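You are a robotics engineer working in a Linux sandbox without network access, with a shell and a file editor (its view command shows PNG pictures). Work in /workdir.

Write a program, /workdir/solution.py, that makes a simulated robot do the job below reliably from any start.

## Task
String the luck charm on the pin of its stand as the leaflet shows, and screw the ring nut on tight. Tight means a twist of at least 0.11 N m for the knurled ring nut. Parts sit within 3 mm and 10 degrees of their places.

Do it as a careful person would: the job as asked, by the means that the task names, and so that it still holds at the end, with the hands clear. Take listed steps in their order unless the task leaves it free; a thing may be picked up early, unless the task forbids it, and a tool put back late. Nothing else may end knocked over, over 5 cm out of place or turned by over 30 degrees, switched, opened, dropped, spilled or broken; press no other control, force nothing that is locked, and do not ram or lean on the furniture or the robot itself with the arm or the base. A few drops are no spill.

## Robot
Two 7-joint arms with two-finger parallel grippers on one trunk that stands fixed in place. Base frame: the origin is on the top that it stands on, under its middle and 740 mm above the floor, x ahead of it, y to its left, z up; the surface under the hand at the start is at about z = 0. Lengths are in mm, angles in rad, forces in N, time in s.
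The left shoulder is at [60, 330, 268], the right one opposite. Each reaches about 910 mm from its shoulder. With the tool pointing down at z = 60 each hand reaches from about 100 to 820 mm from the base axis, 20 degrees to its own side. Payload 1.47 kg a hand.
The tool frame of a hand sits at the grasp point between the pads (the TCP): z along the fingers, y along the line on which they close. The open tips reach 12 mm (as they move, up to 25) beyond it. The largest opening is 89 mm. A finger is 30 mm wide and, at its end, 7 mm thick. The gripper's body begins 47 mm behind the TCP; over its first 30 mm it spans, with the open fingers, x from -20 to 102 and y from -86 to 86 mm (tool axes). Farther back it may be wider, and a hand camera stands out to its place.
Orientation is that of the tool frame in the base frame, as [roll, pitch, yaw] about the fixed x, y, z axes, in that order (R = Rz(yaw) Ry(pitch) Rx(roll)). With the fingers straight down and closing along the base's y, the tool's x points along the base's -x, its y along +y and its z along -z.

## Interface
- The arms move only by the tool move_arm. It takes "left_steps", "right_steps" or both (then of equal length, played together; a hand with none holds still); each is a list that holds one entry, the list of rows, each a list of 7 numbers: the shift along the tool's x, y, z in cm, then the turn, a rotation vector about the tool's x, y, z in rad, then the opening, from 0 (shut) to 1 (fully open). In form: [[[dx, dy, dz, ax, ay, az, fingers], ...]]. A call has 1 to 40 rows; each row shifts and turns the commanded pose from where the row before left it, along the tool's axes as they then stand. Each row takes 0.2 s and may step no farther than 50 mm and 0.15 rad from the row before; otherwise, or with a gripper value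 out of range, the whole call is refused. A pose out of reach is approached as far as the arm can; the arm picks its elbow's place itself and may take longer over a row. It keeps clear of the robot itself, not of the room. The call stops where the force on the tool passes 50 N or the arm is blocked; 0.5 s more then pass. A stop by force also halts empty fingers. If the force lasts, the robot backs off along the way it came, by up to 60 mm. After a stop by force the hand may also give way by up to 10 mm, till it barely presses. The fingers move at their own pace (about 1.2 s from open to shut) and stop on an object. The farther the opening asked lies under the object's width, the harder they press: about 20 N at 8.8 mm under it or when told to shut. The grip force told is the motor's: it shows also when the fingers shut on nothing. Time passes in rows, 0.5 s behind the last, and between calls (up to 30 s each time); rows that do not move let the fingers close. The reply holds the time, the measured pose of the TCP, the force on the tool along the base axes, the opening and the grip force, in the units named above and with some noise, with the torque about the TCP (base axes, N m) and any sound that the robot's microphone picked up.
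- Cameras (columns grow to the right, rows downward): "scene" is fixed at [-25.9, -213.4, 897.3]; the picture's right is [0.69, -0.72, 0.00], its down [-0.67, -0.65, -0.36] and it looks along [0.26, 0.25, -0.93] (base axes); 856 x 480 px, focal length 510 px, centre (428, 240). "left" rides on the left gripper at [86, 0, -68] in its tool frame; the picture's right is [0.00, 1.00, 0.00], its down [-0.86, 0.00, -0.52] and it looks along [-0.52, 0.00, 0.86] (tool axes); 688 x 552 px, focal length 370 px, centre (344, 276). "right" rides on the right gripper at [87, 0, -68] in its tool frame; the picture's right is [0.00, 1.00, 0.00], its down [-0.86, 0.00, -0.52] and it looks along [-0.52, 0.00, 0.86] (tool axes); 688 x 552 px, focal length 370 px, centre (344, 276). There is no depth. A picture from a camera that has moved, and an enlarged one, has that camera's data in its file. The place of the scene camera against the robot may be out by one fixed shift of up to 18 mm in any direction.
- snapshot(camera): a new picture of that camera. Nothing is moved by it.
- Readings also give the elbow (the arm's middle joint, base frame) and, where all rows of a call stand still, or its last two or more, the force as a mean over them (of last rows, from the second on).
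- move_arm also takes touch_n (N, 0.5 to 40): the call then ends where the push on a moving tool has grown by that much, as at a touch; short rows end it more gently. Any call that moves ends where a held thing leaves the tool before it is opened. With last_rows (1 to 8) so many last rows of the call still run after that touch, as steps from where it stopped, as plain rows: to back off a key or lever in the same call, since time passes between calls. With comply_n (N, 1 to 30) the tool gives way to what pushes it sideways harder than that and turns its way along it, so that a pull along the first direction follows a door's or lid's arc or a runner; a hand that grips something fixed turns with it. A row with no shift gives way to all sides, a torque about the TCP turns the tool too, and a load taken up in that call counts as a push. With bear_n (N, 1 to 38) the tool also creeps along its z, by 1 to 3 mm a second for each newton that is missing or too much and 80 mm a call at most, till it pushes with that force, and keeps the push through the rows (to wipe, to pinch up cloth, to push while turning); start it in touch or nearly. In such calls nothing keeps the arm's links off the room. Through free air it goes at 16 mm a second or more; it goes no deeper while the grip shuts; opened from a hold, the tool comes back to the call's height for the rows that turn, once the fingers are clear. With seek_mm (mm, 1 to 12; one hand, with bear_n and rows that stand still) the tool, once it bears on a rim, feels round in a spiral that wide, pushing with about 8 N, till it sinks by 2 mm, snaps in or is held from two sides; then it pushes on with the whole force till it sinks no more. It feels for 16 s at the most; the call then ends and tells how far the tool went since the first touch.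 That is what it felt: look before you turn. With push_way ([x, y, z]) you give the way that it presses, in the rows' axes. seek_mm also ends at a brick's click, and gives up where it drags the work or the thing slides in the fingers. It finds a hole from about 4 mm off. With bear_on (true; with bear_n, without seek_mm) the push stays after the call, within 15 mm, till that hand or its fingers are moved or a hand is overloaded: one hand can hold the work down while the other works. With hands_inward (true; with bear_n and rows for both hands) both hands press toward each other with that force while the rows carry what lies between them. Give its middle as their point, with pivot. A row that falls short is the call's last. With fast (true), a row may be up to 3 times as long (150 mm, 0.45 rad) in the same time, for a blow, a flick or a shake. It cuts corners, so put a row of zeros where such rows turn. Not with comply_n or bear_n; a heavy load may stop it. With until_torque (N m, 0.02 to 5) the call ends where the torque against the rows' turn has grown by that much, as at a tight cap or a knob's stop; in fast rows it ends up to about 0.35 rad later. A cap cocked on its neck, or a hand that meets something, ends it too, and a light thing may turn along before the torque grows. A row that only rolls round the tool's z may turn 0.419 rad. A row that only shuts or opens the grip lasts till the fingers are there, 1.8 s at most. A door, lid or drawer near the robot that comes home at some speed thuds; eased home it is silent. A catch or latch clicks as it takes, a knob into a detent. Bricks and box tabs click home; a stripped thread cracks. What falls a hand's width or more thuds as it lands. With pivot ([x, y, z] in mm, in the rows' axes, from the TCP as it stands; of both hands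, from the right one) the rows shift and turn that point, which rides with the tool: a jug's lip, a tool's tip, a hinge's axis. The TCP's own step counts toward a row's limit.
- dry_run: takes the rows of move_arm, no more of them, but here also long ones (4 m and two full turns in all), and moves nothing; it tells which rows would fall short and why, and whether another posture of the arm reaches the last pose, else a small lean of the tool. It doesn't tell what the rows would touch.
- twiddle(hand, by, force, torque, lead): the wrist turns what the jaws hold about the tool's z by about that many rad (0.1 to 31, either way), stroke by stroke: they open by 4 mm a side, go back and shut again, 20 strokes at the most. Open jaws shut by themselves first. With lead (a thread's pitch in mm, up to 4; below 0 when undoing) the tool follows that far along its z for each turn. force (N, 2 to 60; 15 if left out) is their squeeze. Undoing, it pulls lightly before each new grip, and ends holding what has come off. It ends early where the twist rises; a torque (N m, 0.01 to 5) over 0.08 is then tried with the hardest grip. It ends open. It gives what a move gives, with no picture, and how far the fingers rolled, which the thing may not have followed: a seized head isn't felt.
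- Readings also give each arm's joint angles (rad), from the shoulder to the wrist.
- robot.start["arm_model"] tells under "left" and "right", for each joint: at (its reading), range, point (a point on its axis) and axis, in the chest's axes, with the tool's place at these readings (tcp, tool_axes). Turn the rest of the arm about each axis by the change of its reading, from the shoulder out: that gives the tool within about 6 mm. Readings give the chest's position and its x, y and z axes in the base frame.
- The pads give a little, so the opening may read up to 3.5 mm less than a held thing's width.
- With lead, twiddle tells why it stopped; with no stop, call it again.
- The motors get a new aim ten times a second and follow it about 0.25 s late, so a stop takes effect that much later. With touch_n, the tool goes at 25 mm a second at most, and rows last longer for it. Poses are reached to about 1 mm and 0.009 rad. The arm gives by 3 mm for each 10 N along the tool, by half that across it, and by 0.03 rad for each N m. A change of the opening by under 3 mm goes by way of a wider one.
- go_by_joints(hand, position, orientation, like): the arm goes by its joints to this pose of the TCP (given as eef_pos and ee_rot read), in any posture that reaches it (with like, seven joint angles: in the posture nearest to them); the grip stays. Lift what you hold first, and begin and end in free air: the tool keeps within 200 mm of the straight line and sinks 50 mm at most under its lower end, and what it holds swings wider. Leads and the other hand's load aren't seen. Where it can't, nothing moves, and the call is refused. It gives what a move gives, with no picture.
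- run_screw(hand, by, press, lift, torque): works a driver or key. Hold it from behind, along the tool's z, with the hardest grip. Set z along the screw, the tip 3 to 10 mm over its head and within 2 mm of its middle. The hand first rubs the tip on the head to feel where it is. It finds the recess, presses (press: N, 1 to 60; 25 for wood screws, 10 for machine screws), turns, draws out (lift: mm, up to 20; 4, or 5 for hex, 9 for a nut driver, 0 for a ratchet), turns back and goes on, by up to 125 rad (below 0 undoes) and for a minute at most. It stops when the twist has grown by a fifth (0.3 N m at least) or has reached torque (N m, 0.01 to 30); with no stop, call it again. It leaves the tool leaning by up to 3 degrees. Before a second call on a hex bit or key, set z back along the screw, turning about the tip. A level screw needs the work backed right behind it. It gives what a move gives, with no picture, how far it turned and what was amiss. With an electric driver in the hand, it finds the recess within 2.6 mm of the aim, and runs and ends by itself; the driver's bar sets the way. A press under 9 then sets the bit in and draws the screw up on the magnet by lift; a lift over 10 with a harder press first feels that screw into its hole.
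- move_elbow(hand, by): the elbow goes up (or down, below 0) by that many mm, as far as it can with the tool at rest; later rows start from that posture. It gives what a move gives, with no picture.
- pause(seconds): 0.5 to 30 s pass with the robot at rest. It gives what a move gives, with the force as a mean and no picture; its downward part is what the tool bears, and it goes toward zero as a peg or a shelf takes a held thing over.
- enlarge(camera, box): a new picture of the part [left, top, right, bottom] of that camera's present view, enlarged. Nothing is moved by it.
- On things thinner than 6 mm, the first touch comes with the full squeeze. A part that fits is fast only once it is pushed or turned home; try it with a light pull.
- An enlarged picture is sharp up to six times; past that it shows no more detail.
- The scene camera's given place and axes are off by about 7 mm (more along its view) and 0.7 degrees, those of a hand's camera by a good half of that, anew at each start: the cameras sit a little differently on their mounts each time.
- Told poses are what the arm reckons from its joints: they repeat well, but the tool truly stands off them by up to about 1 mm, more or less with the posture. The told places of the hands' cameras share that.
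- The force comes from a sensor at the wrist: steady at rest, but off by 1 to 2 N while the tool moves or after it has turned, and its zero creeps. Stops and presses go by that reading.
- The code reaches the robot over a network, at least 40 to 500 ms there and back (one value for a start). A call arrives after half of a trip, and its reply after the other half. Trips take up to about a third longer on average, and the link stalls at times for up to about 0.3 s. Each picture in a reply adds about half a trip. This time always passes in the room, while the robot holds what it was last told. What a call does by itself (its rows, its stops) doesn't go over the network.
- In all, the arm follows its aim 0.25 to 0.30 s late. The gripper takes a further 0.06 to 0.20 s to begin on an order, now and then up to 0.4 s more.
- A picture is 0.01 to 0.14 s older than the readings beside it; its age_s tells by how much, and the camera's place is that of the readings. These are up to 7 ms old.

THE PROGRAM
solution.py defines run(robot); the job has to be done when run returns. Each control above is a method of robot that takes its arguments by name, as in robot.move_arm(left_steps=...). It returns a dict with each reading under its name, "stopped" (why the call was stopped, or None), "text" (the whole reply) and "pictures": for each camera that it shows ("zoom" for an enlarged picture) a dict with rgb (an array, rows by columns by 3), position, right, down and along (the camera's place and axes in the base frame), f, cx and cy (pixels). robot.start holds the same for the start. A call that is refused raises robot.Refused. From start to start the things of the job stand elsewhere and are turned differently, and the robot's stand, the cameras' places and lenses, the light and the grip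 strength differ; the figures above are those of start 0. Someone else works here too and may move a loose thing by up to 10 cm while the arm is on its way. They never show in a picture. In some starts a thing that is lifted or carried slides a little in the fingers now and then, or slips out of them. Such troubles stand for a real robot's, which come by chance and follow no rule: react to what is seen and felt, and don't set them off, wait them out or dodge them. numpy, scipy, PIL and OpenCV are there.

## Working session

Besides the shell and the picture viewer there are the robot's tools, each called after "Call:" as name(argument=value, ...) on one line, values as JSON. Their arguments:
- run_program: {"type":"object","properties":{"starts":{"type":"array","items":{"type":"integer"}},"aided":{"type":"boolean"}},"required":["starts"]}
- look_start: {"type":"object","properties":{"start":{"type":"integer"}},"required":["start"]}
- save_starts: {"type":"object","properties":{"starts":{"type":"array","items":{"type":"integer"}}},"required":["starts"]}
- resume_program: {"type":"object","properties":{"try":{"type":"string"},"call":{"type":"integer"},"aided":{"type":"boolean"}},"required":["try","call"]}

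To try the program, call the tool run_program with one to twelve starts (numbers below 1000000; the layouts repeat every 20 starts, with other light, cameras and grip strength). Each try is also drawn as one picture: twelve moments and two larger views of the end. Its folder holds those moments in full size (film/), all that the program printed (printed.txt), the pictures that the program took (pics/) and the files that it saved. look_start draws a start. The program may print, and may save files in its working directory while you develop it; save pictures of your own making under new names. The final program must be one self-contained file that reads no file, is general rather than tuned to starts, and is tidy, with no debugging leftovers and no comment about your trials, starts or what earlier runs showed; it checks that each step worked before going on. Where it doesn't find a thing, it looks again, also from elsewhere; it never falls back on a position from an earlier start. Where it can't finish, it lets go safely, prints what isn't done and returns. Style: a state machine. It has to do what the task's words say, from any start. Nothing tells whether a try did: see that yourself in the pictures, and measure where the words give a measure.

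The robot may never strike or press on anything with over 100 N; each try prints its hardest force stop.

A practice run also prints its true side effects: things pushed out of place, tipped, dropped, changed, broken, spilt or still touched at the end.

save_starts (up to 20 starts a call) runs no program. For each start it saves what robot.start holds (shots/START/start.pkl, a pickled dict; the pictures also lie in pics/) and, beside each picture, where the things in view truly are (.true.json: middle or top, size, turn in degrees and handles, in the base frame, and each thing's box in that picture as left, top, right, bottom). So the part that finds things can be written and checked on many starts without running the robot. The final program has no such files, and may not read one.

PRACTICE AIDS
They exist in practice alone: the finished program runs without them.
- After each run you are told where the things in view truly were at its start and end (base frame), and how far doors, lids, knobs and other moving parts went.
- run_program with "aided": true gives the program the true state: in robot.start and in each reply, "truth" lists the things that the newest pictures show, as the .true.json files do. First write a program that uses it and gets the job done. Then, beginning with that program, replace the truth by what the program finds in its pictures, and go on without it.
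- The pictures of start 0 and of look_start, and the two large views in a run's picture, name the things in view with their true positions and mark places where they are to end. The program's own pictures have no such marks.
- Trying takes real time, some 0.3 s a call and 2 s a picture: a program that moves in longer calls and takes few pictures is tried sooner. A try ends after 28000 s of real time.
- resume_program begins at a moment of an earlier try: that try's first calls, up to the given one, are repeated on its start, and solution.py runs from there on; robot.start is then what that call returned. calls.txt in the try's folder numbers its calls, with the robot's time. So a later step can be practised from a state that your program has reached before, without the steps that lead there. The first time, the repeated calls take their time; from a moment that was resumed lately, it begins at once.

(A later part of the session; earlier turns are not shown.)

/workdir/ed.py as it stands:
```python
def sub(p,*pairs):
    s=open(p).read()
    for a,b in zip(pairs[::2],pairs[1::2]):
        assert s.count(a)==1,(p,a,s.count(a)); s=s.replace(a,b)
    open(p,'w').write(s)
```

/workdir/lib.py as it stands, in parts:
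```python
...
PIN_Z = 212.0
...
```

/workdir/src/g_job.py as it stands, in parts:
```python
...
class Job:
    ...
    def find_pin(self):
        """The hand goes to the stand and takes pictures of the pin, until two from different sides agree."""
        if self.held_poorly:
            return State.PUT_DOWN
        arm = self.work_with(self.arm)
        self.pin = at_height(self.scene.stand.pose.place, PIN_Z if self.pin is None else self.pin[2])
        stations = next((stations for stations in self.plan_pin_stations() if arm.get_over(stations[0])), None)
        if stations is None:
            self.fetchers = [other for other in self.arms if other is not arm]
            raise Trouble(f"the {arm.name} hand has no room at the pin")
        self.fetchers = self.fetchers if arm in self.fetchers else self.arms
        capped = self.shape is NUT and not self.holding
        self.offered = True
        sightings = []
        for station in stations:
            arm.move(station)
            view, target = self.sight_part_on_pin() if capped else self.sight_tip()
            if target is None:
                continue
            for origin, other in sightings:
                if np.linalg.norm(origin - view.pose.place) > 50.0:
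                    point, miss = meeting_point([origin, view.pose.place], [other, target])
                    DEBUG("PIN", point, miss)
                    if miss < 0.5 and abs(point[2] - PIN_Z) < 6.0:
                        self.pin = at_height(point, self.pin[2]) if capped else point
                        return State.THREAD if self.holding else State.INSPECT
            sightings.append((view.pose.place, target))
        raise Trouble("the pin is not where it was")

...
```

```bash
cd /workdir && cat src/e_arm.py src/x_drop.py src/z_log.py
```

```text
# ------------------------------------------------------------------------------------------- arms

FULL_OPENING = 88.7
FINGER_END = 25.0       # how far the nearly shut tips reach beyond the TCP
TRAVEL_Z = 305.0        # clear of pin and leaflet, with the wrist below the shelf on the wall


def above(pose):
    return Pose(at_height(pose.place, TRAVEL_Z), pose.axes)


def lattice(*spans):
    axes = [np.linspace(low, high, int(abs(high - low) / 10.0) + 2) for low, high in spans]
    return np.stack(np.meshgrid(*axes), -1).reshape(-1, 3)


@lru_cache(maxsize=None)
def hand_points(opening):
    """Points that fill the hand, in the tool frame, and the room that each should have around it."""
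    inner = opening / 2
    finger = np.concatenate([lattice((-15, 15), (inner, inner + 7), (5, FINGER_END)),
                             lattice((-15, 15), (inner, inner + 15), (-18, 0)),
                             lattice((-18, 18), (inner, inner + 40), (-47, -25))])
    points = np.concatenate([finger, finger * [1, -1, 1],
                             lattice((-25, 25), (-inner - 42, inner + 42), (-47, -65)),     # body
                             lattice((-38, 38), (-52, 52), (-70, -75)),
                             lattice((-58, -35), (-28, 28), (-78, -120)),                   # cable box
                             lattice((72, 112), (-20, 20), (-54, -100)),                    # camera
                             lattice((35, 95), (-15, 15), (-98, -125)),                     # its strut
                             *(circle(42.0, z, 10) for z in range(-90, -280, -25))])        # wrist
    return points, np.interp(points[:, 2], [-70.0, FINGER_END], [16.0, 5.0])


def roominess(tool, hand, obstacles):
    """How much of the room that it should have the hand gets at its tightest spot; 0 or less if it hits."""
    points = tool.apply(hand[0])
    gaps = np.min([points[:, 2] + 4.0] + [obstacle.gap(points) for obstacle in obstacles], axis=0)
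    return min(1.0, (gaps / hand[1]).min())


class Linkage:
    """The kinematics of one arm, from the robot's own model of it."""

    def __init__(self, start, name):
        model = start["arm_model"][name]
        chest = Pose(np.array(start["chest position"], float), np.transpose(start["chest axes"]))
        self.rest = np.array(model["at"])
        self.limits = np.transpose(model["range"]) + np.outer([1, -1], [0.2, 0.2, 0.2, 0.04, 0.2, 0.2, 0.2])
        self.points = chest.apply(model["point"])
        self.axes = unit(np.array(model["axis"]) @ chest.axes.T)
        self.tool = chest @ Pose(np.array(model["tcp"]), np.transpose(model["tool_axes"]))
        self.shoulder = self.points[0]
        self.side = np.sign(self.shoulder[1])
        self.scene = None       # what stands round the arm, once that is known

    def bearing(self, place):
        return np.arctan2(place[1] - self.shoulder[1], place[0] - self.shoulder[0])

    def forward(self, joints):
        """The pose of the tool and the places of the joints."""
        motion, places = Pose(np.zeros(3), np.eye(3)), []
        for point, rotation in zip(self.points, turn(self.axes * (joints - self.rest)[:, None])):
            places.append(motion.apply(point))
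            motion = motion @ Pose(point - rotation @ point, rotation)
        return motion @ self.tool, np.array(places)

    def solve(self, goal, tuck=0.1):
        """Joint angles for that pose with the elbow up, or None if it is out of reach.
        `tuck` weighs against an elbow that stands out to the side, where a wall may be."""
        def misses(joints):
            tool, places = self.forward(joints)
            outward = self.side * (places[2:4, 1] - self.shoulder[1])
            return np.concatenate([tool.place - goal.place, 300.0 * turn_vector(tool.axes @ goal.axes.T),
                                   tuck * np.maximum(outward - 35.0, 0.0), [3.0 * joints[2]]])

        bearing = self.bearing(goal.place)
        roll = self.side * (yaw_of(goal.axes) - bearing) % (2 * np.pi)
        seed = [-self.side * bearing, -0.2, 0.0, 2.2, 0.0, 1.0, roll - np.pi]
        found = least_squares(misses, seed, ftol=1e-3, x_scale=0.1, max_nfev=80)
        within = np.all((self.limits[0] < found.x) & (found.x < self.limits[1]))
        return found.x if within and np.linalg.norm(found.fun[:6]) < 2.0 else None

    def reaches(self, goal):
        """Whether the tool gets to that pose and the one above it, with the arm off the side wall and the charm."""
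        for pose, tuck in ((goal, 0.0), (above(goal), 0.1)):
            joints = self.solve(pose, tuck)
            if joints is None:
                return False
            places = self.forward(joints)[1]
            limbs = np.linspace(places[:-1], places[1:], 8)
            if limbs[..., 1].min() < self.scene.side_wall + 95.0 or self.scene.charm.gap(limbs).min() < 40.0:
                return False
        return True

    def stop_at(self, first, last, share, inward):
        """A posture on the way from the first to the last, with the tool at travelling height: on the arc
        that the joints make if `inward` is None, else so many mm inside of the straight line."""
        start, tool, end = (self.forward(first + part * (last - first))[0] for part in (0.0, share, 1.0))
        if inward is not None:
            place = start.toward(end, share).place
            tool = Pose(place + inward * unit(self.shoulder - place), tool.axes)
        return self.solve(above(tool))

    def stops_between(self, first, last, hand):
        """Postures by way of which the hand neither arches out of its travelling height nor sweeps a barrier."""
        best, barriers = (-np.inf, []), self.scene.barriers() if self.scene else []
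        for legs, inward in ((1, None), (2, None), (2, 0.0), (4, None), (4, 0.0), (6, 40.0), (6, 90.0)):
            stops = (self.stop_at(first, last, leg / legs, inward) for leg in range(1, legs))
            stops = [joints for joints in stops if joints is not None]
            tools = [self.forward(joints)[0] for leg in zip([first, *stops], [*stops, last])
                     for joints in np.linspace(*leg, 1 + 24 // legs)[1:]]
            ease = min(min(roominess(tool, hand, barriers), 3.0 - abs(tool.place[2] - TRAVEL_Z) / 10.0)
                       for tool in tools)
            if ease >= 1.0:
                return stops
            if ease > best[0] + 0.05:
                best = (ease, stops)
        return best[1]


class Arm:
    """One arm with its gripper and camera."""

    def __init__(self, robot, name):
        self.robot, self.name = robot, name
        self.linkage = Linkage(robot.start, name)
        self.side = self.linkage.side
        self.read(robot.start)
        self.opening = FULL_OPENING
        self.trail = []         # the poses in free air that it has come through since it last travelled
        self.camera = Camera()
        self.lens = self._view(robot.start["pictures"][name])

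    def read(self, reply):
        def reading(key):
            return np.array(reply[f"{self.name}_{key}"], float)

        self.tool = Pose(reading("eef_pos"), Rotation.from_euler("xyz", reading("ee_rot")).as_matrix())
        self.aim = self.tool.place
        self.width = float(reading("width"))
        self.force = reading("ft_force")
        self.torque = reading("wrist_torque")
        self.joints = reading("joint angles")
        return reply["stopped"]

    def pose_at(self, place, roll, pitch=0.0):
        """A pose with the last joint `roll` away from its stop: 0 to 2 pi."""
        return Pose(np.array(place, float), tool_axes(self.linkage.bearing(place) + self.side * roll, pitch))

    # Pictures

    def look(self):
        return self._view(self.robot.snapshot(camera=self.name)["pictures"][self.name])

    def look_closely(self, points, margin):
        """An enlarged picture that shows the points with so many mm around them."""
        points = (self.lens.tool @ self.tool.inverse()).apply(np.atleast_2d(points))
        pixels = self.lens.project(points)
        size = np.array(self.lens.rgb.shape[1::-1], float)
        wanted = np.ptp(pixels, axis=0) + 2 * margin * self.lens.scale(points.mean(0))
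        half = size * np.clip(max(wanted / size), 1 / 6, 1.0) / 2
        middle = np.clip((pixels.min(0) + pixels.max(0)) / 2, half, size - half)
        box = [int(round(edge)) for edge in (*(middle - half), *(middle + half))]
        return self._view(self.robot.enlarge(camera=self.name, box=box)["pictures"]["zoom"])

    def _view(self, picture):
        return View(picture, self.camera, self.tool, self.width)

    # Motion

    def rows(self, goal, step, start=None):
        """Rows for move_arm that go straight to the goal, so many mm at a time."""
        start = start or Pose(self.aim, self.tool.axes)
        shift, spin = goal.place - start.place, turn_vector(start.axes.T @ goal.axes)
        count = max(1, int(np.ceil(max(np.linalg.norm(shift) / step, np.linalg.norm(spin) / max(0.1, step / 400.0)))))
        rows = [[*(shift @ start.axes @ turn(spin * i / count) / count / 10), *(spin / count),
                 self.opening / FULL_OPENING] for i in range(count)]
        return np.array(rows).tolist()

    def still(self):
        return [[0.0] * 6 + [self.opening / FULL_OPENING]]

    def play(self, rows, **options):
        """Runs the rows; returns why they were stopped, or None."""
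        for first in range(0, len(rows), 40):
            steps = {f"{self.name}_steps": [rows[first:first + 40]]}
            stopped = self.read(self.robot.move_arm(**steps, **options))
            if stopped:
                return stopped
        return None

    def move(self, goal, step=25.0, **options):
        """Goes straight through free air."""
        self.note_arrival(goal, self.play(self.rows(goal, step) + self.still(), **options))
        self.aim = self.aim + np.clip(goal.place - self.aim, -1.0, 1.0) / 2     # the tool scatters about its aim

    def note_arrival(self, goal, stopped):
        """Checks that the tool is at the goal, and adds that to the trail."""
        if stopped:
            raise Trouble(f"the {self.name} arm was {stopped}")
        miss = self.tool.inverse() @ goal
        if np.linalg.norm(miss.place) > 8.0 or np.linalg.norm(turn_vector(miss.axes)) > 0.06:
            raise Trouble(f"the {self.name} arm fell short of its aim")
        self.trail.append(goal)

    def feel(self, goal, newtons, step):
        """Goes gently toward the goal; tells whether it has met something.  A first touch is tried once more."""
        force, way = self.force, unit(goal.place - self.tool.place + 1e-6)
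        for _ in range(2):
            if not self.play(self.rows(goal, step) + self.still(), touch_n=newtons):
                return min(0.0, force @ way) - self.force @ way > 0.7 * newtons
        return True

    def creep(self, goal):
        """Goes where free air is expected, but an obstacle might be."""
        met = self.feel(goal, 7.0, 25.0)
        self.note_arrival(goal, "stopped by something in its way" if met else None)

    def can_go(self, *poses):
        """Asks the robot whether the arm can go straight from pose to pose without meeting the robot itself."""
        return "every row is in reach" in self._dry_run(*poses)

    def can_reach(self, goal):
        """Whether the arm can take up that pose at all, and the pose above it."""
        return self.linkage.reaches(goal) and "no clear posture" not in self._dry_run(goal)

    def _dry_run(self, *poses):
        rows = [row for start, goal in zip((None, *poses), poses) for row in self.rows(goal, 40.0 * len(poses), start)]
        return self.robot.dry_run(**{f"{self.name}_steps": [rows]})["text"]

    def grip(self, opening):
        self.opening = float(np.clip(opening, 0.0, FULL_OPENING))
        self.play(self.still())

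    def rise(self):
        """Goes straight to travelling height; where the robot's own body bars that, first back the way it came."""
        if abs(self.tool.place[2] - TRAVEL_Z) > 10.0:
            for pose in self.trail[::-1]:
                if self.can_go(above(self.tool)):
                    break
                if self.can_go(pose):
                    self.creep(pose)
            self.move(above(self.tool))

    def travel(self, goal):
        """Goes at travelling height to the pose above the goal."""
        self.rise()
        joints = self.linkage.solve(above(goal))
        if joints is None:
            raise Trouble(f"the {self.name} arm cannot reach {goal.place.round()}")
        for stop in self.linkage.stops_between(self.joints, joints, hand_points(round(self.width))):
            self._go_by_joints(self.linkage.forward(stop)[0], stop)
        self._go_by_joints(above(goal), joints)
        self.trail = [self.tool]

    def get_over(self, goal):
        """Travels to above the goal, if it can; tells whether it is there and can go down."""
        if self.can_reach(goal):
            with suppress(self.robot.Refused):
                self.travel(goal)
                return self.can_go(goal)
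        return False

    def _go_by_joints(self, goal, joints):
        reply = self.robot.go_by_joints(hand=self.name, position=goal.place.tolist(), like=joints.tolist(),
                                        orientation=Rotation.from_matrix(goal.axes).as_euler("xyz").tolist())
        self.note_arrival(goal, self.read(reply))


# dev: drop and recover, again and again
import random
_CFG = None
_survey, _find_pin, _loose, _giveup = Job.survey, Job.find_pin, Job.measure_loose, Job.give_up
def _key(shape): return {'ring nut': 'ring nut', 'brass coin': 'brass coin'}.get(shape.name, shape.name)
def _truth(self):
    return [(t['centre'], t['tilt'], t['yaw']) for n, T in self.robot.T.items() if _key(self.shape) in n for t in T]
Job.target = 0
Job.wanted = property(lambda s: (LEAFLET_ORDER[s.target],) + LEAFLET_ORDER[:s.target] + LEAFLET_ORDER[s.target + 1:])
def survey(self):
    if not hasattr(self, 'rnd'):
        self.rnd = random.Random(str(self.robot.start['left_eef_pos']) + str(self.robot.start['right_eef_pos']))
        self.todo = self.rnd.sample(DROP_TARGETS, len(DROP_TARGETS)); self.target = self.todo.pop(); self.drops = 0
    if _time.time() - _T0 > DROP_SECONDS + 400: return State.DONE
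    s = _survey(self)
    DEBUG('SURVEYED', [p.pose.place for p in self.scene.parts_of(self.shape)], 'truth', _truth(self))
    if self.setbacks > 5 and not self.holding or self.setbacks > 2 and not self.scene.parts_of(self.shape): return next_target(self)
    return s
def measure_loose(self, part):
    try: _loose(self, part)
    finally: DEBUG('LOOSE', part.pose.place, part.pose.axis, 'truth', _truth(self))
def next_target(self):
    if not self.todo or _time.time() - _T0 > DROP_SECONDS: return State.DONE
    self.target = self.todo.pop(); self.drops = 0
    self.setbacks, self.grasp, self.failed_grasps, self.offered = 0, None, [], False
    return State.APPROACH
def find_pin(self):
    if self.held_poorly: return State.PUT_DOWN
    arm = self.arm
    if self.drops: DEBUG('DROP recovered after', self.setbacks)
    self.setbacks, self.failed_grasps = 0, []
    if _time.time() - _T0 > DROP_SECONDS: return State.DONE
    if self.drops >= DROP_EACH:
        self.put_down(); return next_target(self)
    self.drops += 1
    z = self.rnd.uniform(100, 305)
    arm.move(Pose(at_height(arm.tool.place, z), turn(self.rnd.uniform(0, .15) * turn(self.rnd.uniform(0, 6.3) * UP)[0]) @ arm.tool.axes))
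    arm.grip(70); DEBUG('DROP from', arm.tool.place)
    self.grasp = None; self.held = NOTHING_HELD
    return State.RECOVER
def give_up(self):
    _giveup(self); return next_target(self)
Job.survey, Job.find_pin, Job.measure_loose, Job.give_up = survey, find_pin, measure_loose, give_up
DROP_TARGETS, DROP_EACH, DROP_SECONDS = [0, 1, 1, 1, 2, 3, 6, 7, 7], 2, 2000


# ---- development logging (not part of the final program)
import pickle as _pk, time as _time, builtins as _bi
_out = open("out.txt", "w")
_T0 = _time.time()
def print(*a):
    _out.write(" ".join(map(str, a)) + "\n"); _out.flush()
np.set_printoptions(precision=2, suppress=True, linewidth=200)
class _Proxy:
    def __init__(s, r):
        s._r = r; s.start = r.start; s.Refused = r.Refused; s.n = 0; s.T = {}; s._note(r.start); s.w = {'left': 88.7, 'right': 88.7}
        s.f = open('log.pkl', 'wb'); s.tag = ''
        _pk.dump(('start', {}, s._strip(r.start), ''), s.f)
    def _strip(s, r):
        r = dict(r); r['pictures'] = {k: dict(p, rgb=cv2.imencode('.png', p['rgb'], [cv2.IMWRITE_PNG_COMPRESSION, 1])[1]) for k, p in r.get('pictures', {}).items()}
        return r
    def _note(s, r):
        n = {}
        for t in r.get('truth') or []: n.setdefault(t['name'], []).append(t)
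        s.T.update(n)
    def __getattr__(s, name):
        def call(**k):
            try: r = getattr(s._r, name)(**k)
            except Exception as e:
                print('   !', name, 'refused', e); raise
            s.n += 1; s._note(r)
            _pk.dump((name, k, s._strip(r), s.tag), s.f); s.f.flush()
            h = k.get('hand') or ('left' if 'left_steps' in k else 'right')
            o = {a: b for a, b in k.items() if 'steps' not in a and a not in ('hand','position','orientation','like','box')}
            if 'clock' in r and name not in ('snapshot', 'enlarge'):
                extra = [l for l in r['text'].split('\n') if not l.startswith(('left_', 'right_', 'clock', 'chest', 'head pan')) and 'joints allow' not in l and 'so far' not in l]
                print('   #%d %.0fs' % (s.n, r['clock']), name, h[0], len(k.get(h + '_steps', [[]])[0]), o or '', r[h + '_eef_pos'], 'F', r[h + '_ft_force'], 'T', r[h + '_wrist_torque'][2], 'w', r[h + '_width'], r[h + '_grip_force'], np.round(r[h + '_joint angles'], 1), extra or '')
            else: print('   #%d' % s.n, name, o or '', r['text'] if name == 'dry_run' else '')
            return r
        return call
_run = run
def run(robot):
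    try: _run(_Proxy(robot))
    except Exception:
        import traceback; print(traceback.format_exc()); raise
    print('real time', round(_time.time() - _T0), 'cpu', round(_time.process_time()))
```

```bash
cd /workdir && cat src/a_base.py src/d_scene.py
```

```text
"""String the luck charm on the pin of its stand and screw the ring nut on tight.

The job is a state machine (class Job).  Both hand cameras survey the table and calibrate their own
mounts from the overlap of their pictures.  Each part is then measured from near by, picked up,
measured again in the fingers together with the tip of the pin, and lowered over the pin with a force
guard.  Lengths are in mm, angles in rad, places in the base frame unless a name says otherwise.
"""
import heapq
from contextlib import suppress
from dataclasses import dataclass
from enum import Enum, auto
from functools import cached_property, lru_cache
from itertools import combinations, product

import cv2
import numpy as np
from scipy.optimize import least_squares
from scipy.spatial.transform import Rotation

# --------------------------------------------------------------------------------------- geometry

UP = np.array([0.0, 0.0, 1.0])
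FINGERS_DOWN = np.diag([-1.0, 1.0, -1.0])


def unit(vector):
    return vector / np.linalg.norm(vector, axis=-1, keepdims=True)


def turn(rotation_vector):
    return Rotation.from_rotvec(rotation_vector).as_matrix()


def turn_vector(matrix):
    return Rotation.from_matrix(matrix).as_rotvec()


def angle_between(a, b):
    return np.arctan2(np.linalg.norm(np.cross(a, b)), a @ b)


def swing(a, b):
    """The shortest rotation that takes the direction a to the direction b."""
    axis = np.cross(a, b)
    return turn(axis * angle_between(a, b) / max(np.linalg.norm(axis), 1e-12))


def tool_axes(yaw, pitch=0.0):
    """Fingers down, the camera looking toward `yaw`; a pitch above zero raises the camera."""
    return turn(yaw * UP) @ FINGERS_DOWN @ turn([0.0, pitch, 0.0])


def yaw_of(axes):
    """The yaw of a tool orientation, as tool_axes takes it."""
    return np.arctan2(-axes[0, 1], axes[1, 1])


def at_height(point, z):
    return np.array([point[0], point[1], z], float)


def level_distance(a, b):
    return np.hypot(a[0] - b[0], a[1] - b[1])


def meeting_point(origins, targets):
    """Where the rays from the origins through the targets come nearest to each other, and by how much they miss it."""
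    across = [np.eye(3) - np.outer(ray, ray) for ray in unit(np.subtract(targets, origins))]
    point = np.linalg.solve(sum(across), sum(a @ origin for a, origin in zip(across, origins)))
    return point, max(np.linalg.norm(a @ (point - origin)) for a, origin in zip(across, origins))


def ramp(value, zero, one):
    return np.clip((value - zero) / (one - zero), 0.0, 1.0)


@dataclass
class Pose:
    """A place and an orientation (the columns of `axes`)."""
    place: np.ndarray
    axes: np.ndarray

    def __matmul__(self, other):
        return Pose(self.place + self.axes @ other.place, self.axes @ other.axes)

    def inverse(self):
        return Pose(-self.axes.T @ self.place, self.axes.T)

    def apply(self, points):
        return np.asarray(points) @ self.axes.T + self.place

    def shifted(self, by):
        return Pose(self.place + by, self.axes)

    def toward(self, other, share):
        """The pose so far on the straight way to the other."""
        spin = turn_vector(self.axes.T @ other.axes)
        return Pose(self.place + share * (other.place - self.place), self.axes @ turn(share * spin))

    @property
    def axis(self):
        return self.axes[:, 2]


class Trouble(Exception):
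    """A step that has not worked."""


# ------------------------------------------------------------------------------ the table in plan

CELL = 2.0
PLAN = np.stack(np.meshgrid(np.arange(-40.0, 760.0, CELL), np.arange(-680.0, 680.0, CELL), 0.0,
                            indexing="ij"), -1)[:, :, 0]
IN_REACH = (PLAN[..., 0] > 40.0) & (PLAN[..., 0] < 700.0) & (abs(PLAN[..., 1]) < 520.0)

BOARD_SIZE = (140.0, 200.0, 8.0)
STAND_SIZE = (132.0, 132.0, 20.0)
LEAFLET_SIZE = (193.0, 420.0, 265.0)
LEAFLET_FACE = np.array([-0.89, 0.0, 0.456])    # the normal of the page, which leans back
PEG_Z = 18.0                                    # where a disc lies on its peg
COLLAR_Z = 118.0                                # where the first part lies on the pin
PIN_Z = 212.0


@dataclass
class Block:
    """An upright box on the table, with its front cut to a slope if `face` is given."""
    pose: Pose
    size: tuple
    face: np.ndarray = None

    def level_gap(self, points):
        return (abs(self.pose.inverse().apply(points)[..., :2]) - np.divide(self.size[:2], 2)).max(-1)

    def gap(self, points):
        gap = np.maximum(self.level_gap(points), points[..., 2] - self.size[2])
        if self.face is not None:
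            gap = np.maximum(gap, (self.pose.inverse().apply(points) + [self.size[0] / 2, 0, 0]) @ self.face)
        return gap


@dataclass
class Column:
    """An upright cylinder on the table; `top` is the middle of its upper face."""
    top: np.ndarray
    radius: float

    def gap(self, points):
        x, y, z = np.moveaxis(points - self.top, -1, 0)
        return np.maximum(np.hypot(x, y) - self.radius, z)


@dataclass(eq=False)
class Part:
    """A loose thing on the table."""
    shape: Shape
    pose: Pose
    views: tuple = ()       # the last close looks at it

    @property
    def top(self):
        return self.pose.place + (self.shape.top if self.pose.axis[2] > 0.5 else self.shape.width / 2) * UP

    def gap(self, points):
        return Column(self.top, self.shape.width / 2).gap(points)


def at_rest(shape, pose, floor):
    """The part as it comes to rest on that floor, when it is let go in that pose."""
    if abs(pose.axis[2]) > 0.8 or shape in DISCS:
        return Part(shape, Pose(at_height(pose.place, floor + shape.foot), np.eye(3)))
    return Part(shape, Pose(at_height(pose.place, floor + shape.width / 2), swing(UP, at_height(pose.axis, 0.0))))


def standing_over(floor, obstacles):
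    return [obstacle for obstacle in obstacles if not (isinstance(obstacle, Block) and obstacle.size[2] <= floor)]


def ring_mean(plan, inner, outer):
    """For each cell, the mean of the plan between these distances from it."""
    along = np.arange(-np.ceil(outer / CELL), np.ceil(outer / CELL) + 1) * CELL
    distance = np.hypot(*np.meshgrid(along, along))
    ring = (inner <= distance) & (distance <= outer)
    return cv2.filter2D(plan, -1, ring / ring.sum())


def find_block(plan, size, degrees, what):
    """The pose of the rectangle of that size which stands out most in the plan, at one of these turns."""
    inner = np.round(np.array(size[1::-1]) / CELL / 2 - 0.5).astype(int) * 2 + 1
    outer = inner + 8
    side = max(plan.shape)
    layers = np.dstack([plan, IN_REACH.astype(np.float32)])
    best = (0.4, None)
    for degree in degrees:
        to_plan = cv2.getRotationMatrix2D((side / 2, side / 2), float(degree), 1.0)
        to_plan[:, 2] += (np.array(plan.shape[::-1]) - side) / 2
        turned, in_reach = cv2.split(cv2.warpAffine(layers, to_plan, (side, side), borderMode=cv2.BORDER_REPLICATE,
                                                    flags=cv2.INTER_LINEAR | cv2.WARP_INVERSE_MAP))
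        core, whole = (cv2.boxFilter(turned, -1, box.tolist(), normalize=False) for box in (inner, outer))
        contrast = core / inner.prod() - (whole - core) / (outer.prod() - inner.prod())
        _, score, _, spot = cv2.minMaxLoc(in_reach * contrast)
        if score > best[0]:
            column, row = to_plan @ [*spot, 1.0]
            best = (score, Pose(PLAN[0, 0] + CELL * np.array([row, column, 0.0]), turn(np.radians(degree) * UP)))
    if best[1] is None:
        raise Trouble(f"the {what} is not to be seen")
    DEBUG(what, best[0], best[1].place, np.degrees(turn_vector(best[1].axes)[2]))
    return best[1]


class Scene:
    """Where things stand on the table, as the survey pictures show it."""

    def __init__(self, views, shapes, bare_pegs):
        self.views = views
        self.bare_pegs = bare_pegs
        self.hidden = [view.fingers for view in views]
        ground = ramp(self.plan("mat", 0.0), 0.08, 0.2)
        covered = 1.0 - ground
        dark = covered * self.plan("slate", STAND_SIZE[2])
        self.stand = Block(self.turn_to_post(find_block(dark, STAND_SIZE, range(-45, 45, 2), "stand")), STAND_SIZE)
        covered[self.stand.level_gap(PLAN) < 2.0] = 0.0
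        self.charm = Column(self.stand.pose.apply(PIN_Z * UP), 20.0)
        self.platforms = [self.stand]
        for _ in range(2):
            board = Block(find_block(covered, BOARD_SIZE, np.arange(-90, 90, 1.5), "board"), BOARD_SIZE)
            covered[board.level_gap(PLAN) < 2.0] = 0.0
            self.platforms.append(board)
        self.leaflet = Block(find_block(covered, LEAFLET_SIZE, range(-30, 31), "leaflet"), LEAFLET_SIZE, LEAFLET_FACE)
        self.side_wall = PLAN[0, np.argmax(ground[110:220].mean(0) > 0.5), 1] - 15.0    # just right of the mat
        self.clearings = PLAN[::15, ::15][(IN_REACH & (ring_mean(ground, 0.0, 50.0) > 0.98))[::15, ::15]]
        relief = np.max([platform.size[2] * (platform.level_gap(PLAN) < 0.0) for platform in self.platforms], axis=0)
        strung = [lathe((11.0, 28.0), (11.0, COLLAR_Z)), lathe((26.0, 90.0), (22.0, PIN_Z + 30.0))]
        self.hidden = [view.fingers | view.cover(map(self.stand.pose.apply, strung)) for view in views]
        on_table = ring_mean(np.maximum(ground, relief > 0.0), 0.0, 30.0) > 0.35
        aside = abs(PLAN[..., 1]) > 470.0       # where other things of like colours may stand
        self.parts = self.find_parts(shapes, relief, on_table * np.where(aside, 0.72, 1.0))

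    def plan(self, paint, z):
        """For each cell at that height: how much it looks like the material, in the mean of the views."""
        total, count = np.zeros((2, *PLAN.shape[:2]), np.float32)
        for view, hidden in zip(self.views, self.hidden):
            like = view.sample(np.where(hidden, np.nan, view.likeness(paint)), PLAN + z * UP, np.nan)
            x, y, down = np.moveaxis(view.pose.place - PLAN, -1, 0)
            seen = np.isfinite(like) & (np.hypot(x, y) < 1.5 * down)
            total[seen] += like[seen]
            count += seen
        return total / np.maximum(count, 2.0)

    def turn_to_post(self, base):
        """The pose of the stand's square base, turned so that its y points to the dark post."""
        def darkness(pose):
            post = pose.apply([[0.0, 48.0, z] for z in range(25, 100, 5)])
            return np.nanmean([view.sample(np.where(view.fingers, np.nan, view.darkness), post, np.nan)
                               for view in self.views])

        return max((Pose(base.place, base.axes @ turn(i * np.pi / 2 * UP)) for i in range(4)), key=darkness)

    def find_parts(self, shapes, relief, trust):
        """The best round patch of colour for each of the shapes, the large ones first."""
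        plans, parts = {}, []
        for shape in sorted(shapes, key=lambda shape: -shape.width):
            if shape.paint not in plans:
                plans[shape.paint] = self.plan(shape.paint, relief[..., None] + 8.0)
            plan, radius = plans[shape.paint], shape.width / 2
            score = trust * (ring_mean(plan, 3.0, radius - 2.0) - ring_mean(plan, radius + 5.0, radius + 11.0))
            best = np.unravel_index(np.argmax(score), score.shape)
            DEBUG(shape.name, score[best], PLAN[best])
            if score[best] > (0.65 if shape is COIN else 0.5):
                parts.append(Part(shape, Pose(PLAN[best], np.eye(3))))
                plan[np.linalg.norm(PLAN - PLAN[best], axis=-1) < radius + 3.0] = 0.0
        alike = sorted((part for part in parts if part.shape in (NUT, AMBER)), key=self.brightness)
        with_nut = len(alike) == 2 or all(self.brightness(part) < 1.22 for part in alike)
        for part, shape in zip(alike, (NUT, AMBER) if with_nut else (AMBER,)):
            part.shape = shape
        return [self.resting(part.shape, part.pose) for part in parts]

    def resting(self, shape, pose):
        """The part as it is expected to rest under that pose: a disc on a board has a peg, one at its edge slants."""
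        floor = self.floor(pose.place)
        if shape in DISCS and floor == BOARD_SIZE[2]:
            floor = PEG_Z
        elif shape in DISCS:
            floor += 0.6 * (self.floor(pose.place, 14.0) - floor)
        return at_rest(shape, pose, floor)

    def brightness(self, part):
        """How light the darker spots of a yellow part are: amber glows, while brass mirrors the room."""
        z = self.floor(part.pose.place) + 9.0
        points = np.concatenate([circle(radius, z) for radius in (5.0, 7.0)]) + part.pose.place
        values = [view.sample(view.hsv, points)[view.sample(view.likeness("brass"), points) > 0.5, 2] / view.mat_value
                  for view in self.views]
        DEBUG("brightness", part.pose.place, np.percentile(np.concatenate(values), [10, 25, 50, 90]))
        return np.percentile(np.concatenate(values), 25)

    def parts_of(self, shape):
        return [part for part in self.parts if part.shape is shape]

    def floor(self, place, within=3.0):
        """The height of the highest surface so near that place."""
        return max([0.0] + [platform.size[2] for platform in self.platforms if platform.level_gap(place) < within])

    def settle(self, shape, pose, view):
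        """The pose, moved along the line of sight till the shape rests on a surface, if there is one near."""
        lowest = min(pose.apply(shape.solids[0])[:, 2].min(), pose.place[2] - shape.foot * abs(pose.axis[2]))
        floors = [self.floor(pose.place, within) for within in (-5.0, 5.0)]
        floor = min(floors + [PEG_Z] * (shape in DISCS), key=lambda floor: abs(floor - lowest))
        if (lowest - floor) / np.linalg.norm(pose.place - view.pose.place) > 0.03:
            return pose
        return Pose(view.on_plane(view.project(pose.place), (pose.place[2] - lowest + floor) * UP), pose.axes)

    def odds(self, part, pose):
        """How believable that pose of the part is: a slanting one needs something to lean on."""
        if not 0.4 < pose.axis[2] < 0.995:
            return 1.0 if pose.axis[2] > 0.4 else 0.95
        downhill = 0.4 * part.shape.width * unit(at_height(pose.axis, 0.0))
        floor = self.floor(pose.place + downhill, -3.0)
        props = standing_over(floor, self.obstacles(without=part))
        gap = min(prop.gap(at_height(pose.place - downhill, floor)) for prop in props)
        return 0.88 if gap < 0.3 * part.shape.width else 0.55

    def ledges(self):
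        """Places where a disc comes to lie aslant on the edge of a board."""
        x, y = np.divide(BOARD_SIZE[:2], 2) + 10.0
        rim = [*product((-x, x), range(-80, 81, 20), [0.0]), *product(range(-50, 51, 20), (-y, y), [0.0])]
        return np.concatenate([board.pose.apply(rim) for board in self.platforms if board is not self.stand])

    def barriers(self):
        """The tall things: the leaflet, the wall behind it, the wall at the side and the robot's camera mast."""
        behind = Pose(self.leaflet.pose.place + [310.0, 0.0, 0.0], np.eye(3))
        beside = Pose(np.array([0.0, self.side_wall - 200.0, 0.0]), np.eye(3))
        return [self.leaflet, Block(behind, (400, 3000, 1000)), Block(beside, (3000, 400, 1000)),
                Column(900.0 * UP, 25.0)]

    def obstacles(self, without=None):
        """Everything that a hand has to keep clear of, except the table and the arms."""
        stand = self.stand.pose
        return [*self.barriers(), *self.platforms, *self.bare_pegs, self.charm,
                *(part for part in self.parts if part is not without),
                Block(stand.shifted(23.0 * stand.axes[:, 1]), (22.0, 74.0, COLLAR_Z)),      # post and bracket
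                Column(stand.apply([19.0, 0.0, COLLAR_Z]), 9.0),                            # thumbscrew
                Column(85.0 * UP, 51.0),                                                    # foot of the mast
                Block(Pose(np.zeros(3), np.eye(3)), (142.0, 54.0, 105.0))]                  # the plate on it
```

```bash
cd /workdir && python3 - <<'E'
from ed import sub
sub('src/g_job.py','if miss < 0.5 and abs(point[2] - PIN_Z) < 6.0:','if miss < 1.0 and abs(point[2] - PIN_Z) < 8.0:')
E
ls runs | tail -20; d=$(ls -d runs/025*130*); grep -n "#30[0-9] \|#31[0-9] \|#29[0-9] " $d/out.txt | cut -c1-220; sed -n 295,320p $d/calls.txt | cut -c1-140
```

```text
022_start111
022_start113
023_start107
024_start107
025_start109
025_start115
025_start116
025_start117
025_start127
025_start130
025_start133
025_start147
026_start100
026_start102
026_start103
026_start106
026_start108
026_start112
026_start114
026_start130
460:   #290 dry_run  right hand would fall short: row 6, 7, 8, 9, 10, 11, 12, 13, 14, 15, 16, 17 (row 6: joint 2, 7 at its end (1 is at the shoulder); short by 17.0 mm and 0.105 rad; another posture of the arm reaches th
461:   #291 447s go_by_joints r 0  [259.5, -305.1, 305.0] F [-2.5, -2.5, 4.0] T -0.01 w 36.8 0.1 [ 0.1 -0.9  0.   2.5 -0.   1.6 -2.2] 
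462:   #292 448s go_by_joints r 0  [261.2, -305.5, 305.1] F [-3.5, -3.3, 5.4] T -0.07 w 36.5 0.1 [ 0.1 -0.8  0.   2.4  0.   1.7 -1.4] 
463:   #293 450s go_by_joints r 0  [262.9, -305.5, 305.0] F [-4.3, -4.0, 6.5] T -0.2 w 36.5 0.0 [ 0.  -0.7  0.   2.4  0.1  1.7 -0.7] 
464:   #294 452s go_by_joints r 0  [265.0, -305.3, 305.1] F [-4.7, -4.1, 6.8] T -0.35 w 36.8 0.0 [-0.1 -0.6 -0.   2.3  0.2  1.8 -0.1] 
465:   #295 453s go_by_joints r 0  [355.5, -294.9, 304.8] F [-4.6, -3.9, 6.5] T -0.51 w 36.5 0.1 [-0.2 -0.2  0.   2.1  0.3  1.8  0.6] 
466:   #296 dry_run  every row is in reach
468:   #297 455s move_arm r 4  [355.3, -295.1, 247.3] F [-4.9, -3.9, 6.4] T -0.53 w 36.5 0.2 [-0.2 -0.2  0.   2.2  0.3  1.6  0.5] 
469:   #298 458s move_arm r 4 {'touch_n': 7.0} [355.5, -295.6, 191.1] F [-0.1, -0.2, -0.2] T -0.02 w 36.5 0.0 [-0.2 -0.2  0.   2.3  0.3  1.5  0.5] 
470:   #299 enlarge {'camera': 'right'} 
476:   #300 464s move_arm r 6 {'touch_n': 7.0} [353.4, -293.6, 80.6] F [0.1, 0.2, 0.0] T 0.01 w 36.5 0.1 [-0.2  0.1  0.   2.5  0.4  1.1  0.4] 
477:   #301 enlarge {'camera': 'right'} 
483:   #302 dry_run  every row is in reach
485:   #303 465s move_arm r 2  [352.9, -292.7, 74.8] F [0.0, 0.1, 0.2] T 0.01 w 36.5 0.0 [-0.2  0.1  0.   2.5  0.4  1.1  0.4] 
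486:   #304 468s move_arm r 3 {'touch_n': 7.0} [352.7, -293.0, 38.4] F [-0.1, -0.1, -0.3] T -0.02 w 36.5 0.1 [-0.2  0.2  0.   2.5  0.4  1.   0.4] 
487:   #305 470s move_arm r 8 {'touch_n': 4.0} [353.2, -291.9, 31.0] F [0.1, 0.0, 0.1] T 0.01 w 36.5 0.0 [-0.2  0.2  0.   2.5  0.4  1.   0.3] 
488:   #306 enlarge {'camera': 'right'} 
489:   #307 471s move_arm r 1  [353.2, -291.9, 31.0] F [-0.1, 0.0, 0.1] T 0.0 w 25.2 21.1 [-0.2  0.2  0.   2.5  0.4  1.   0.3] 
491:   #308 474s move_arm r 8  [353.3, -291.9, 55.7] F [0.0, 0.0, -0.1] T 0.0 w 25.2 20.6 [-0.2  0.1  0.   2.5  0.4  1.1  0.4] 
492:   #309 enlarge {'camera': 'right'} 
496:   #310 475s move_arm r 2  [353.3, -291.9, 55.6] F [0.2, -0.3, 0.0] T -0.01 w 25.2 19.8 [-0.2  0.1  0.   2.5  0.4  1.1  0.4] 
497:   #311 dry_run  every row is in reach
498:   #312 481s move_arm r 22 {'touch_n': 7.0} [338.6, -303.2, 52.0] F [1.3, 0.2, -0.6] T 0.16 w 25.2 20.4 [-0.2 -0.2 -0.1  3.   1.7  0.7 -2.7] 
499:   #313 482s move_arm r 2 {'touch_n': 7.0} [338.4, -302.2, 52.9] F [0.0, -0.1, -0.1] T 0.0 w 25.2 20.3 [-0.2 -0.2 -0.1  3.   1.7  0.7 -2.7] 
500:   #314 486s move_arm r 28 {'touch_n': 4.0} [338.7, -302.4, 28.0] F [-0.1, -0.5, 0.2] T 0.02 w 25.2 19.7 [-0.2 -0.1 -0.1  3.   1.8  0.8 -2.9] ["stopped in row 19 (right hand): the force on the tool changed by as much
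501:   #315 487s move_arm r 12 {'touch_n': 4.0} [338.5, -302.4, 28.0] F [-0.2, -0.2, 0.7] T 0.0 w 25.2 21.0 [-0.2 -0.1 -0.1  3.   1.8  0.8 -2.9] ["stopped in row 2 (right hand): the force on the tool changed by as much a
502:   #316 488s move_arm r 1  [338.5, -302.3, 28.0] F [-0.1, -0.1, 0.2] T 0.0 w 37.2 0.0 [-0.2 -0.1 -0.1  3.   1.8  0.8 -2.9] 
504:   #317 489s move_arm r 13  [338.7, -302.4, 52.8] F [0.0, 0.1, 0.0] T -0.03 w 37.2 0.1 [-0.2 -0.2 -0.1  3.   1.7  0.7 -2.7] ["right hand out of reach, approached as far as the arm can: row 2 (row 2: the arm would mee
505:   #318 490s move_arm r 22 {'touch_n': 7.0} [338.8, -302.5, 52.7] F [0.0, -0.2, 0.1] T 0.02 w 37.2 0.0 [-0.2 -0.2 -0.1  3.   1.7  0.7 -2.7] ["right hand out of reach, approached as far as the arm can: row 1 (row 1: t
508:   #319 493s pause r 0 {'seconds': 2.0} [338.8, -302.5, 52.8] F [0.1, -0.1, 0.0] T 0.02 w 37.2 0.1 [-0.2 -0.2 -0.1  3.   1.7  0.7 -2.7] 
295 453.1 s go_by_joints
296 453.2 s dry_run
297 454.6 s move_arm
298 457.7 s move_arm
299 457.8 s enlarge
300 463.6 s move_arm
301 463.7 s enlarge
302 464.4 s dry_run
303 465.4 s move_arm
304 467.7 s move_arm
305 469.9 s move_arm
306 470.0 s enlarge
307 471.3 s move_arm
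308 473.6 s move_arm
309 473.6 s enlarge
310 475.2 s move_arm
311 475.2 s dry_run
312 480.7 s move_arm
313 481.7 s move_arm
314 486.0 s move_arm
315 487.1 s move_arm
316 488.3 s move_arm
317 489.4 s move_arm
318 490.2 s move_arm
319 492.8 s pause
320 493.6 s move_arm
```

```bash
cd /workdir && cat src/f_grasp.py; cat sd.py | head -40
```

```text
# --------------------------------------------------------------------------------- grasp planning

SLACK = 11.0        # how much wider than a part the fingers open
SQUEEZE = 10.0      # how much narrower than a part they are told to shut


def righting_pitch(hole):
    """The pitch of the hand that best stands a part up on the table, if its hole points so in the tool frame."""
    return np.clip(np.arctan2(hole[0], -hole[2]), -0.55, 0.9) if abs(hole[1]) < 0.7 else 0.0


@dataclass(eq=False)
class Grasp:
    """A way to take a part."""
    part: Part
    arm: Arm
    axes: np.ndarray    # of the tool
    offset: float       # how far along the tool's x the part sits
    floor: float        # the height that the fingertips stay above

    @property
    def by_ends(self):
        """Whether a lying bead is taken by its flat ends."""
        return self.part.shape.bore is not None and abs(self.axes[:, 1] @ self.part.pose.axis) > 0.7

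    @property
    def span(self):
        """How wide the part is between the fingers."""
        return 2 * self.part.shape.foot if self.by_ends else self.part.shape.width

    @property
    def askew(self):
        """The sine of the angle by which the pads have to turn the part, so as to lie flat on it."""
        x, y, z = self.axes.T @ self.part.pose.axis
        return np.hypot(x, z) if self.by_ends else abs(y)

    @property
    def opening(self):
        return self.span + (SLACK if self.depth > 1.0 else SLACK / 2)

    @property
    def depth(self):
        """How far the tips get past the middle of the part, as the floor lets their lower corner go."""
        rise, _, drop = self.axes[2]
        spare = self.part.pose.place[2] - self.floor - 1.8 - (15.0 * abs(rise) + self.offset * rise)
        return min(spare / -drop, 9.0, self.part.shape.foot + 6.0)

    @property
    def tool(self):
        return Pose(self.part.pose.place - self.axes @ [self.offset, 0.0, FINGER_END - self.depth], self.axes)

    def awkwardness(self):
        """A cost for slanting and off-centre holds, for reaching across, and for a poor hold."""
        place = self.part.pose.place
        roll = self.arm.side * (yaw_of(self.axes) - self.arm.linkage.bearing(place)) % (2 * np.pi)
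        across = max(0.0, 30.0 - self.arm.side * place[1])
        return (abs(self.axes[2, 0]) + abs(self.offset / 12.0) ** 3 + (across / 150.0) ** 2 + 0.02 * abs(roll - 2.0)
                + self.weakness())

    def weakness(self):
        """A cost for a shallow hold, and for one in which the hole does not lie along the fingers."""
        hole, askew = self.axes.T @ self.part.pose.axis, self.askew
        hole = -hole if hole[2] > 0.0 and self.part.shape is not NUT else hole
        if askew > 0.6 or self.depth < -0.5 - 0.4 * self.part.shape.foot:
            return np.inf
        lean = np.arctan2(np.hypot(hole[0], hole[1]), -hole[2])
        unrighted = max(0.0, lean - abs(righting_pitch(hole)) - 0.3)
        shallow = 0.2 * max(0.0, 6.0 - self.depth) + 0.03 * abs(self.offset) * max(0.0, -self.depth)
        return lean + lean ** 2 + 1.5 * unrighted + 2.0 * askew + 6.0 * askew ** 2 + shallow

    def crowding(self, obstacles):
        """A cost for lack of room, and for fingertips that would shut across the edge of the floor."""
        room = roominess(self.tool, hand_points(self.opening), standing_over(self.floor, obstacles))
        tips = self.tool.apply([[0.0, side * self.opening / 2, FINGER_END] for side in (-1, 1)])
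        edge = self.depth < 3.0 and any(block.level_gap(tips).max() > -3.0 for block in obstacles
                                        if isinstance(block, Block) and block.size[2] == self.floor)
        return 3.0 * (1.0 - room) ** 2 + 2.0 * edge if room > 0.0 else np.inf

    def resembles(self, other):
        return (self.arm is other.arm and level_distance(self.part.pose.place, other.part.pose.place) < 15.0
                and np.trace(self.axes.T @ other.axes) > 2.8)


class Touch(Grasp):
    """A way to set the shut fingertips on a part, so as to draw it along: the last resort."""
    opening = 6.0

    @property
    def tool(self):
        spot = self.part.top - self.offset * unit(at_height(self.axes[:, 0], 0.0))
        return Pose(spot - self.axes @ [-15.0 * np.sign(round(self.axes[2, 0], 3)), 0.0, FINGER_END], self.axes)

    def weakness(self):
        if self.part.shape in DISCS:
            return 4.0
        return np.inf if self.offset and abs(self.axes[2, 0]) > 0.01 else 8.5

    def resembles(self, other):
        return isinstance(other, Touch) and level_distance(self.part.pose.place, other.part.pose.place) < 15.0


class Glance(Grasp):
    """No hold at all, but a place from which to see better how a part lies."""

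    @property
    def tool(self):
        return Pose(self.part.pose.place + 70.0 * UP, self.axes)

    def weakness(self):
        return np.inf if self.offset else 11.5


def surroundings(part, scene, arms, within=280.0):
    """The obstacles near the part."""
    obstacles = scene.obstacles(without=part)
    for arm, (z, radius) in product(arms, ((15.0, 64.0), (340.0, 50.0))):
        obstacles.append(Column(at_height(arm.linkage.shoulder, z), radius))
    return [obstacle for obstacle in obstacles if obstacle.gap(part.pose.place) < within]


def plan_grasps(part, scene, arms, failed=(), dearest=14.0, pitches=np.arange(-6, 11) / 10):
    """Yields grasps that have room and are in reach, the best first; those like a failed one come later."""
    around = surroundings(part, scene, arms)
    floors = {min(scene.floor(part.pose.place, within), part.pose.place[2]) for within in (-15.0, 0.0, 45.0)}
    queue = []
    for turn_number, (arm, yaw, pitch) in enumerate(product(arms, np.arange(0, 360, 7.5), pitches)):
        axes = tool_axes(np.radians(yaw), pitch)
        for kind, offset, floor in product((Grasp, Touch, Glance), (-10, -7, -4, 0, 4, 7, 10), floors):
            grasp = kind(part, arm, axes, offset, floor)
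            if grasp.weakness() < dearest:
                cost = grasp.awkwardness() + 1.5 * sum(map(grasp.resembles, failed))
                queue.append((cost, len(queue), False, (turn_number, kind), grasp))
    heapq.heapify(queue)
    tried = set()
    while queue and queue[0][0] < dearest:
        cost, number, complete, family, grasp = heapq.heappop(queue)
        if family in tried:
            continue
        if not complete:
            heapq.heappush(queue, (cost + grasp.crowding(around), number, True, family, grasp))
            continue
        tried.add(family)
        if grasp.arm.linkage.reaches(grasp.tool):
            yield grasp


def plan_haul(touch, scene, arms):
    """The shortest free way along which the touched part can be drawn to where it is easy to take."""
    part, hand = touch.part, hand_points(touch.opening)
    start, radius = part.pose.place, part.shape.width / 2
    around = standing_over(scene.floor(start, 0.0), surroundings(part, scene, arms, 400.0))
    gaps = np.minimum([obstacle.gap(start) - 1.0 for obstacle in around], radius)
    for distance, direction in product(range(30, 181, 15), circle(1.0, count=24)):
        ways = np.outer(np.linspace(5.0, distance, distance // 8), direction)
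        floor = scene.floor(start + ways[-1], radius)
        goal, end = at_rest(part.shape, part.pose.shifted(ways[-1]), floor), touch.tool.shifted(ways[-1])
        if (floor == scene.floor(goal.pose.place, -radius) and floor < start[2]
                and all(obstacle.gap(start + ways).min() >= gap for obstacle, gap in zip(around, gaps))
                and all(roominess(touch.tool.shifted(way), hand, around) > 0.0 for way in ways)
                and any(plan_grasps(goal, scene, arms, dearest=2.0 if goal.pose.axis[2] > 0.5 else 6.0, pitches=[0.0]))
                and touch.arm.linkage.reaches(end) and touch.arm.can_go(touch.tool, end, above(end))):
            return ways[-1]
    raise Trouble("there is no way to draw it out")
import sys,glob,re,numpy as np
for run in sorted(sum((glob.glob('runs/'+a+'*') for a in sys.argv[1:]),[])):
    print('==',run); cur=None; o=''; n=0
    for l in open(run+'/out.txt'):
        l=l.rstrip(); w=l.split()
        if not w: continue
        if w[0]=='STATE':
            nm=' '.join(w[2:])
            if nm!=cur: print(o) if o else 0; o=' '+nm[:4]+':'; cur=nm
            if w[1] in('PUT_DOWN','GIVE_UP','DRAW_OUT'): o+=' '+w[1]
        elif w[0]=='grasp': o+=' g(%s p%s c%s)'%(w[1][:2],w[-5],w[-1]) if float(w[-1])>.5 else ' g'
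        elif w[0]=='held' and float(w[-1])<.5: o+=' h'+w[-1]
        elif w[0]=='LOOSE':
            m=re.match(r'LOOSE \[(.*?)\] \[(.*?)\] truth (.*)',l); p=np.array(m[1].split(),float); a=np.array(m[2].split(),float); T=eval(m[3])
            if cur=='ring nut': p=p+10.5*a
            t=min(T,key=lambda t:np.linalg.norm(p-t[0])); e=np.linalg.norm(p-t[0]); ti=np.degrees(np.arccos(np.clip(a[2],-1,1))); tt=t[1]
            if cur!='ring nut': ti=min(ti,180-ti); tt=min(tt,180-tt)
            if e>3.5 or abs(ti-tt)>12: o+=' [#%d e%.0f t%.0f/%.0f]'%(n,e,ti,tt)
            elif tt>12: o+=' t%.0f'%tt
        elif w[0]=='SURVEYED':
            m=re.match(r'SURVEYED (.*) truth (.*)',l); P=eval(m[1],{'array':np.array}); T=eval(m[2])
            for t in T:
                e=min([np.hypot(*(p-t[0])[:2]) for p in P]+[999])
                if e>20: o+=' <#%d MISSED %s e%.0f>'%(n,t,e)
        elif w[0]=='Setback': o+=' !!#%d '%n+l[l.index(' in ')+4:][:70]+'!!'
        elif w[0][0]=='#':
            n=int(w[0][1:])
            if 'leant' in l: o+=' <#%d leant>'%n
        elif w[0]=='DROP':
            if w[1]=='from': print(o); o='    #%d drop %s:'%(n,np.array(l[l.index('[')+1:-1].split(),float).round().astype(int))
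            else: o+=' OK'+w[-1]
        elif w[0] in('Not','The','Traceback') or 'Error' in l: o+=' | '+l[:30]
    print(o)
```

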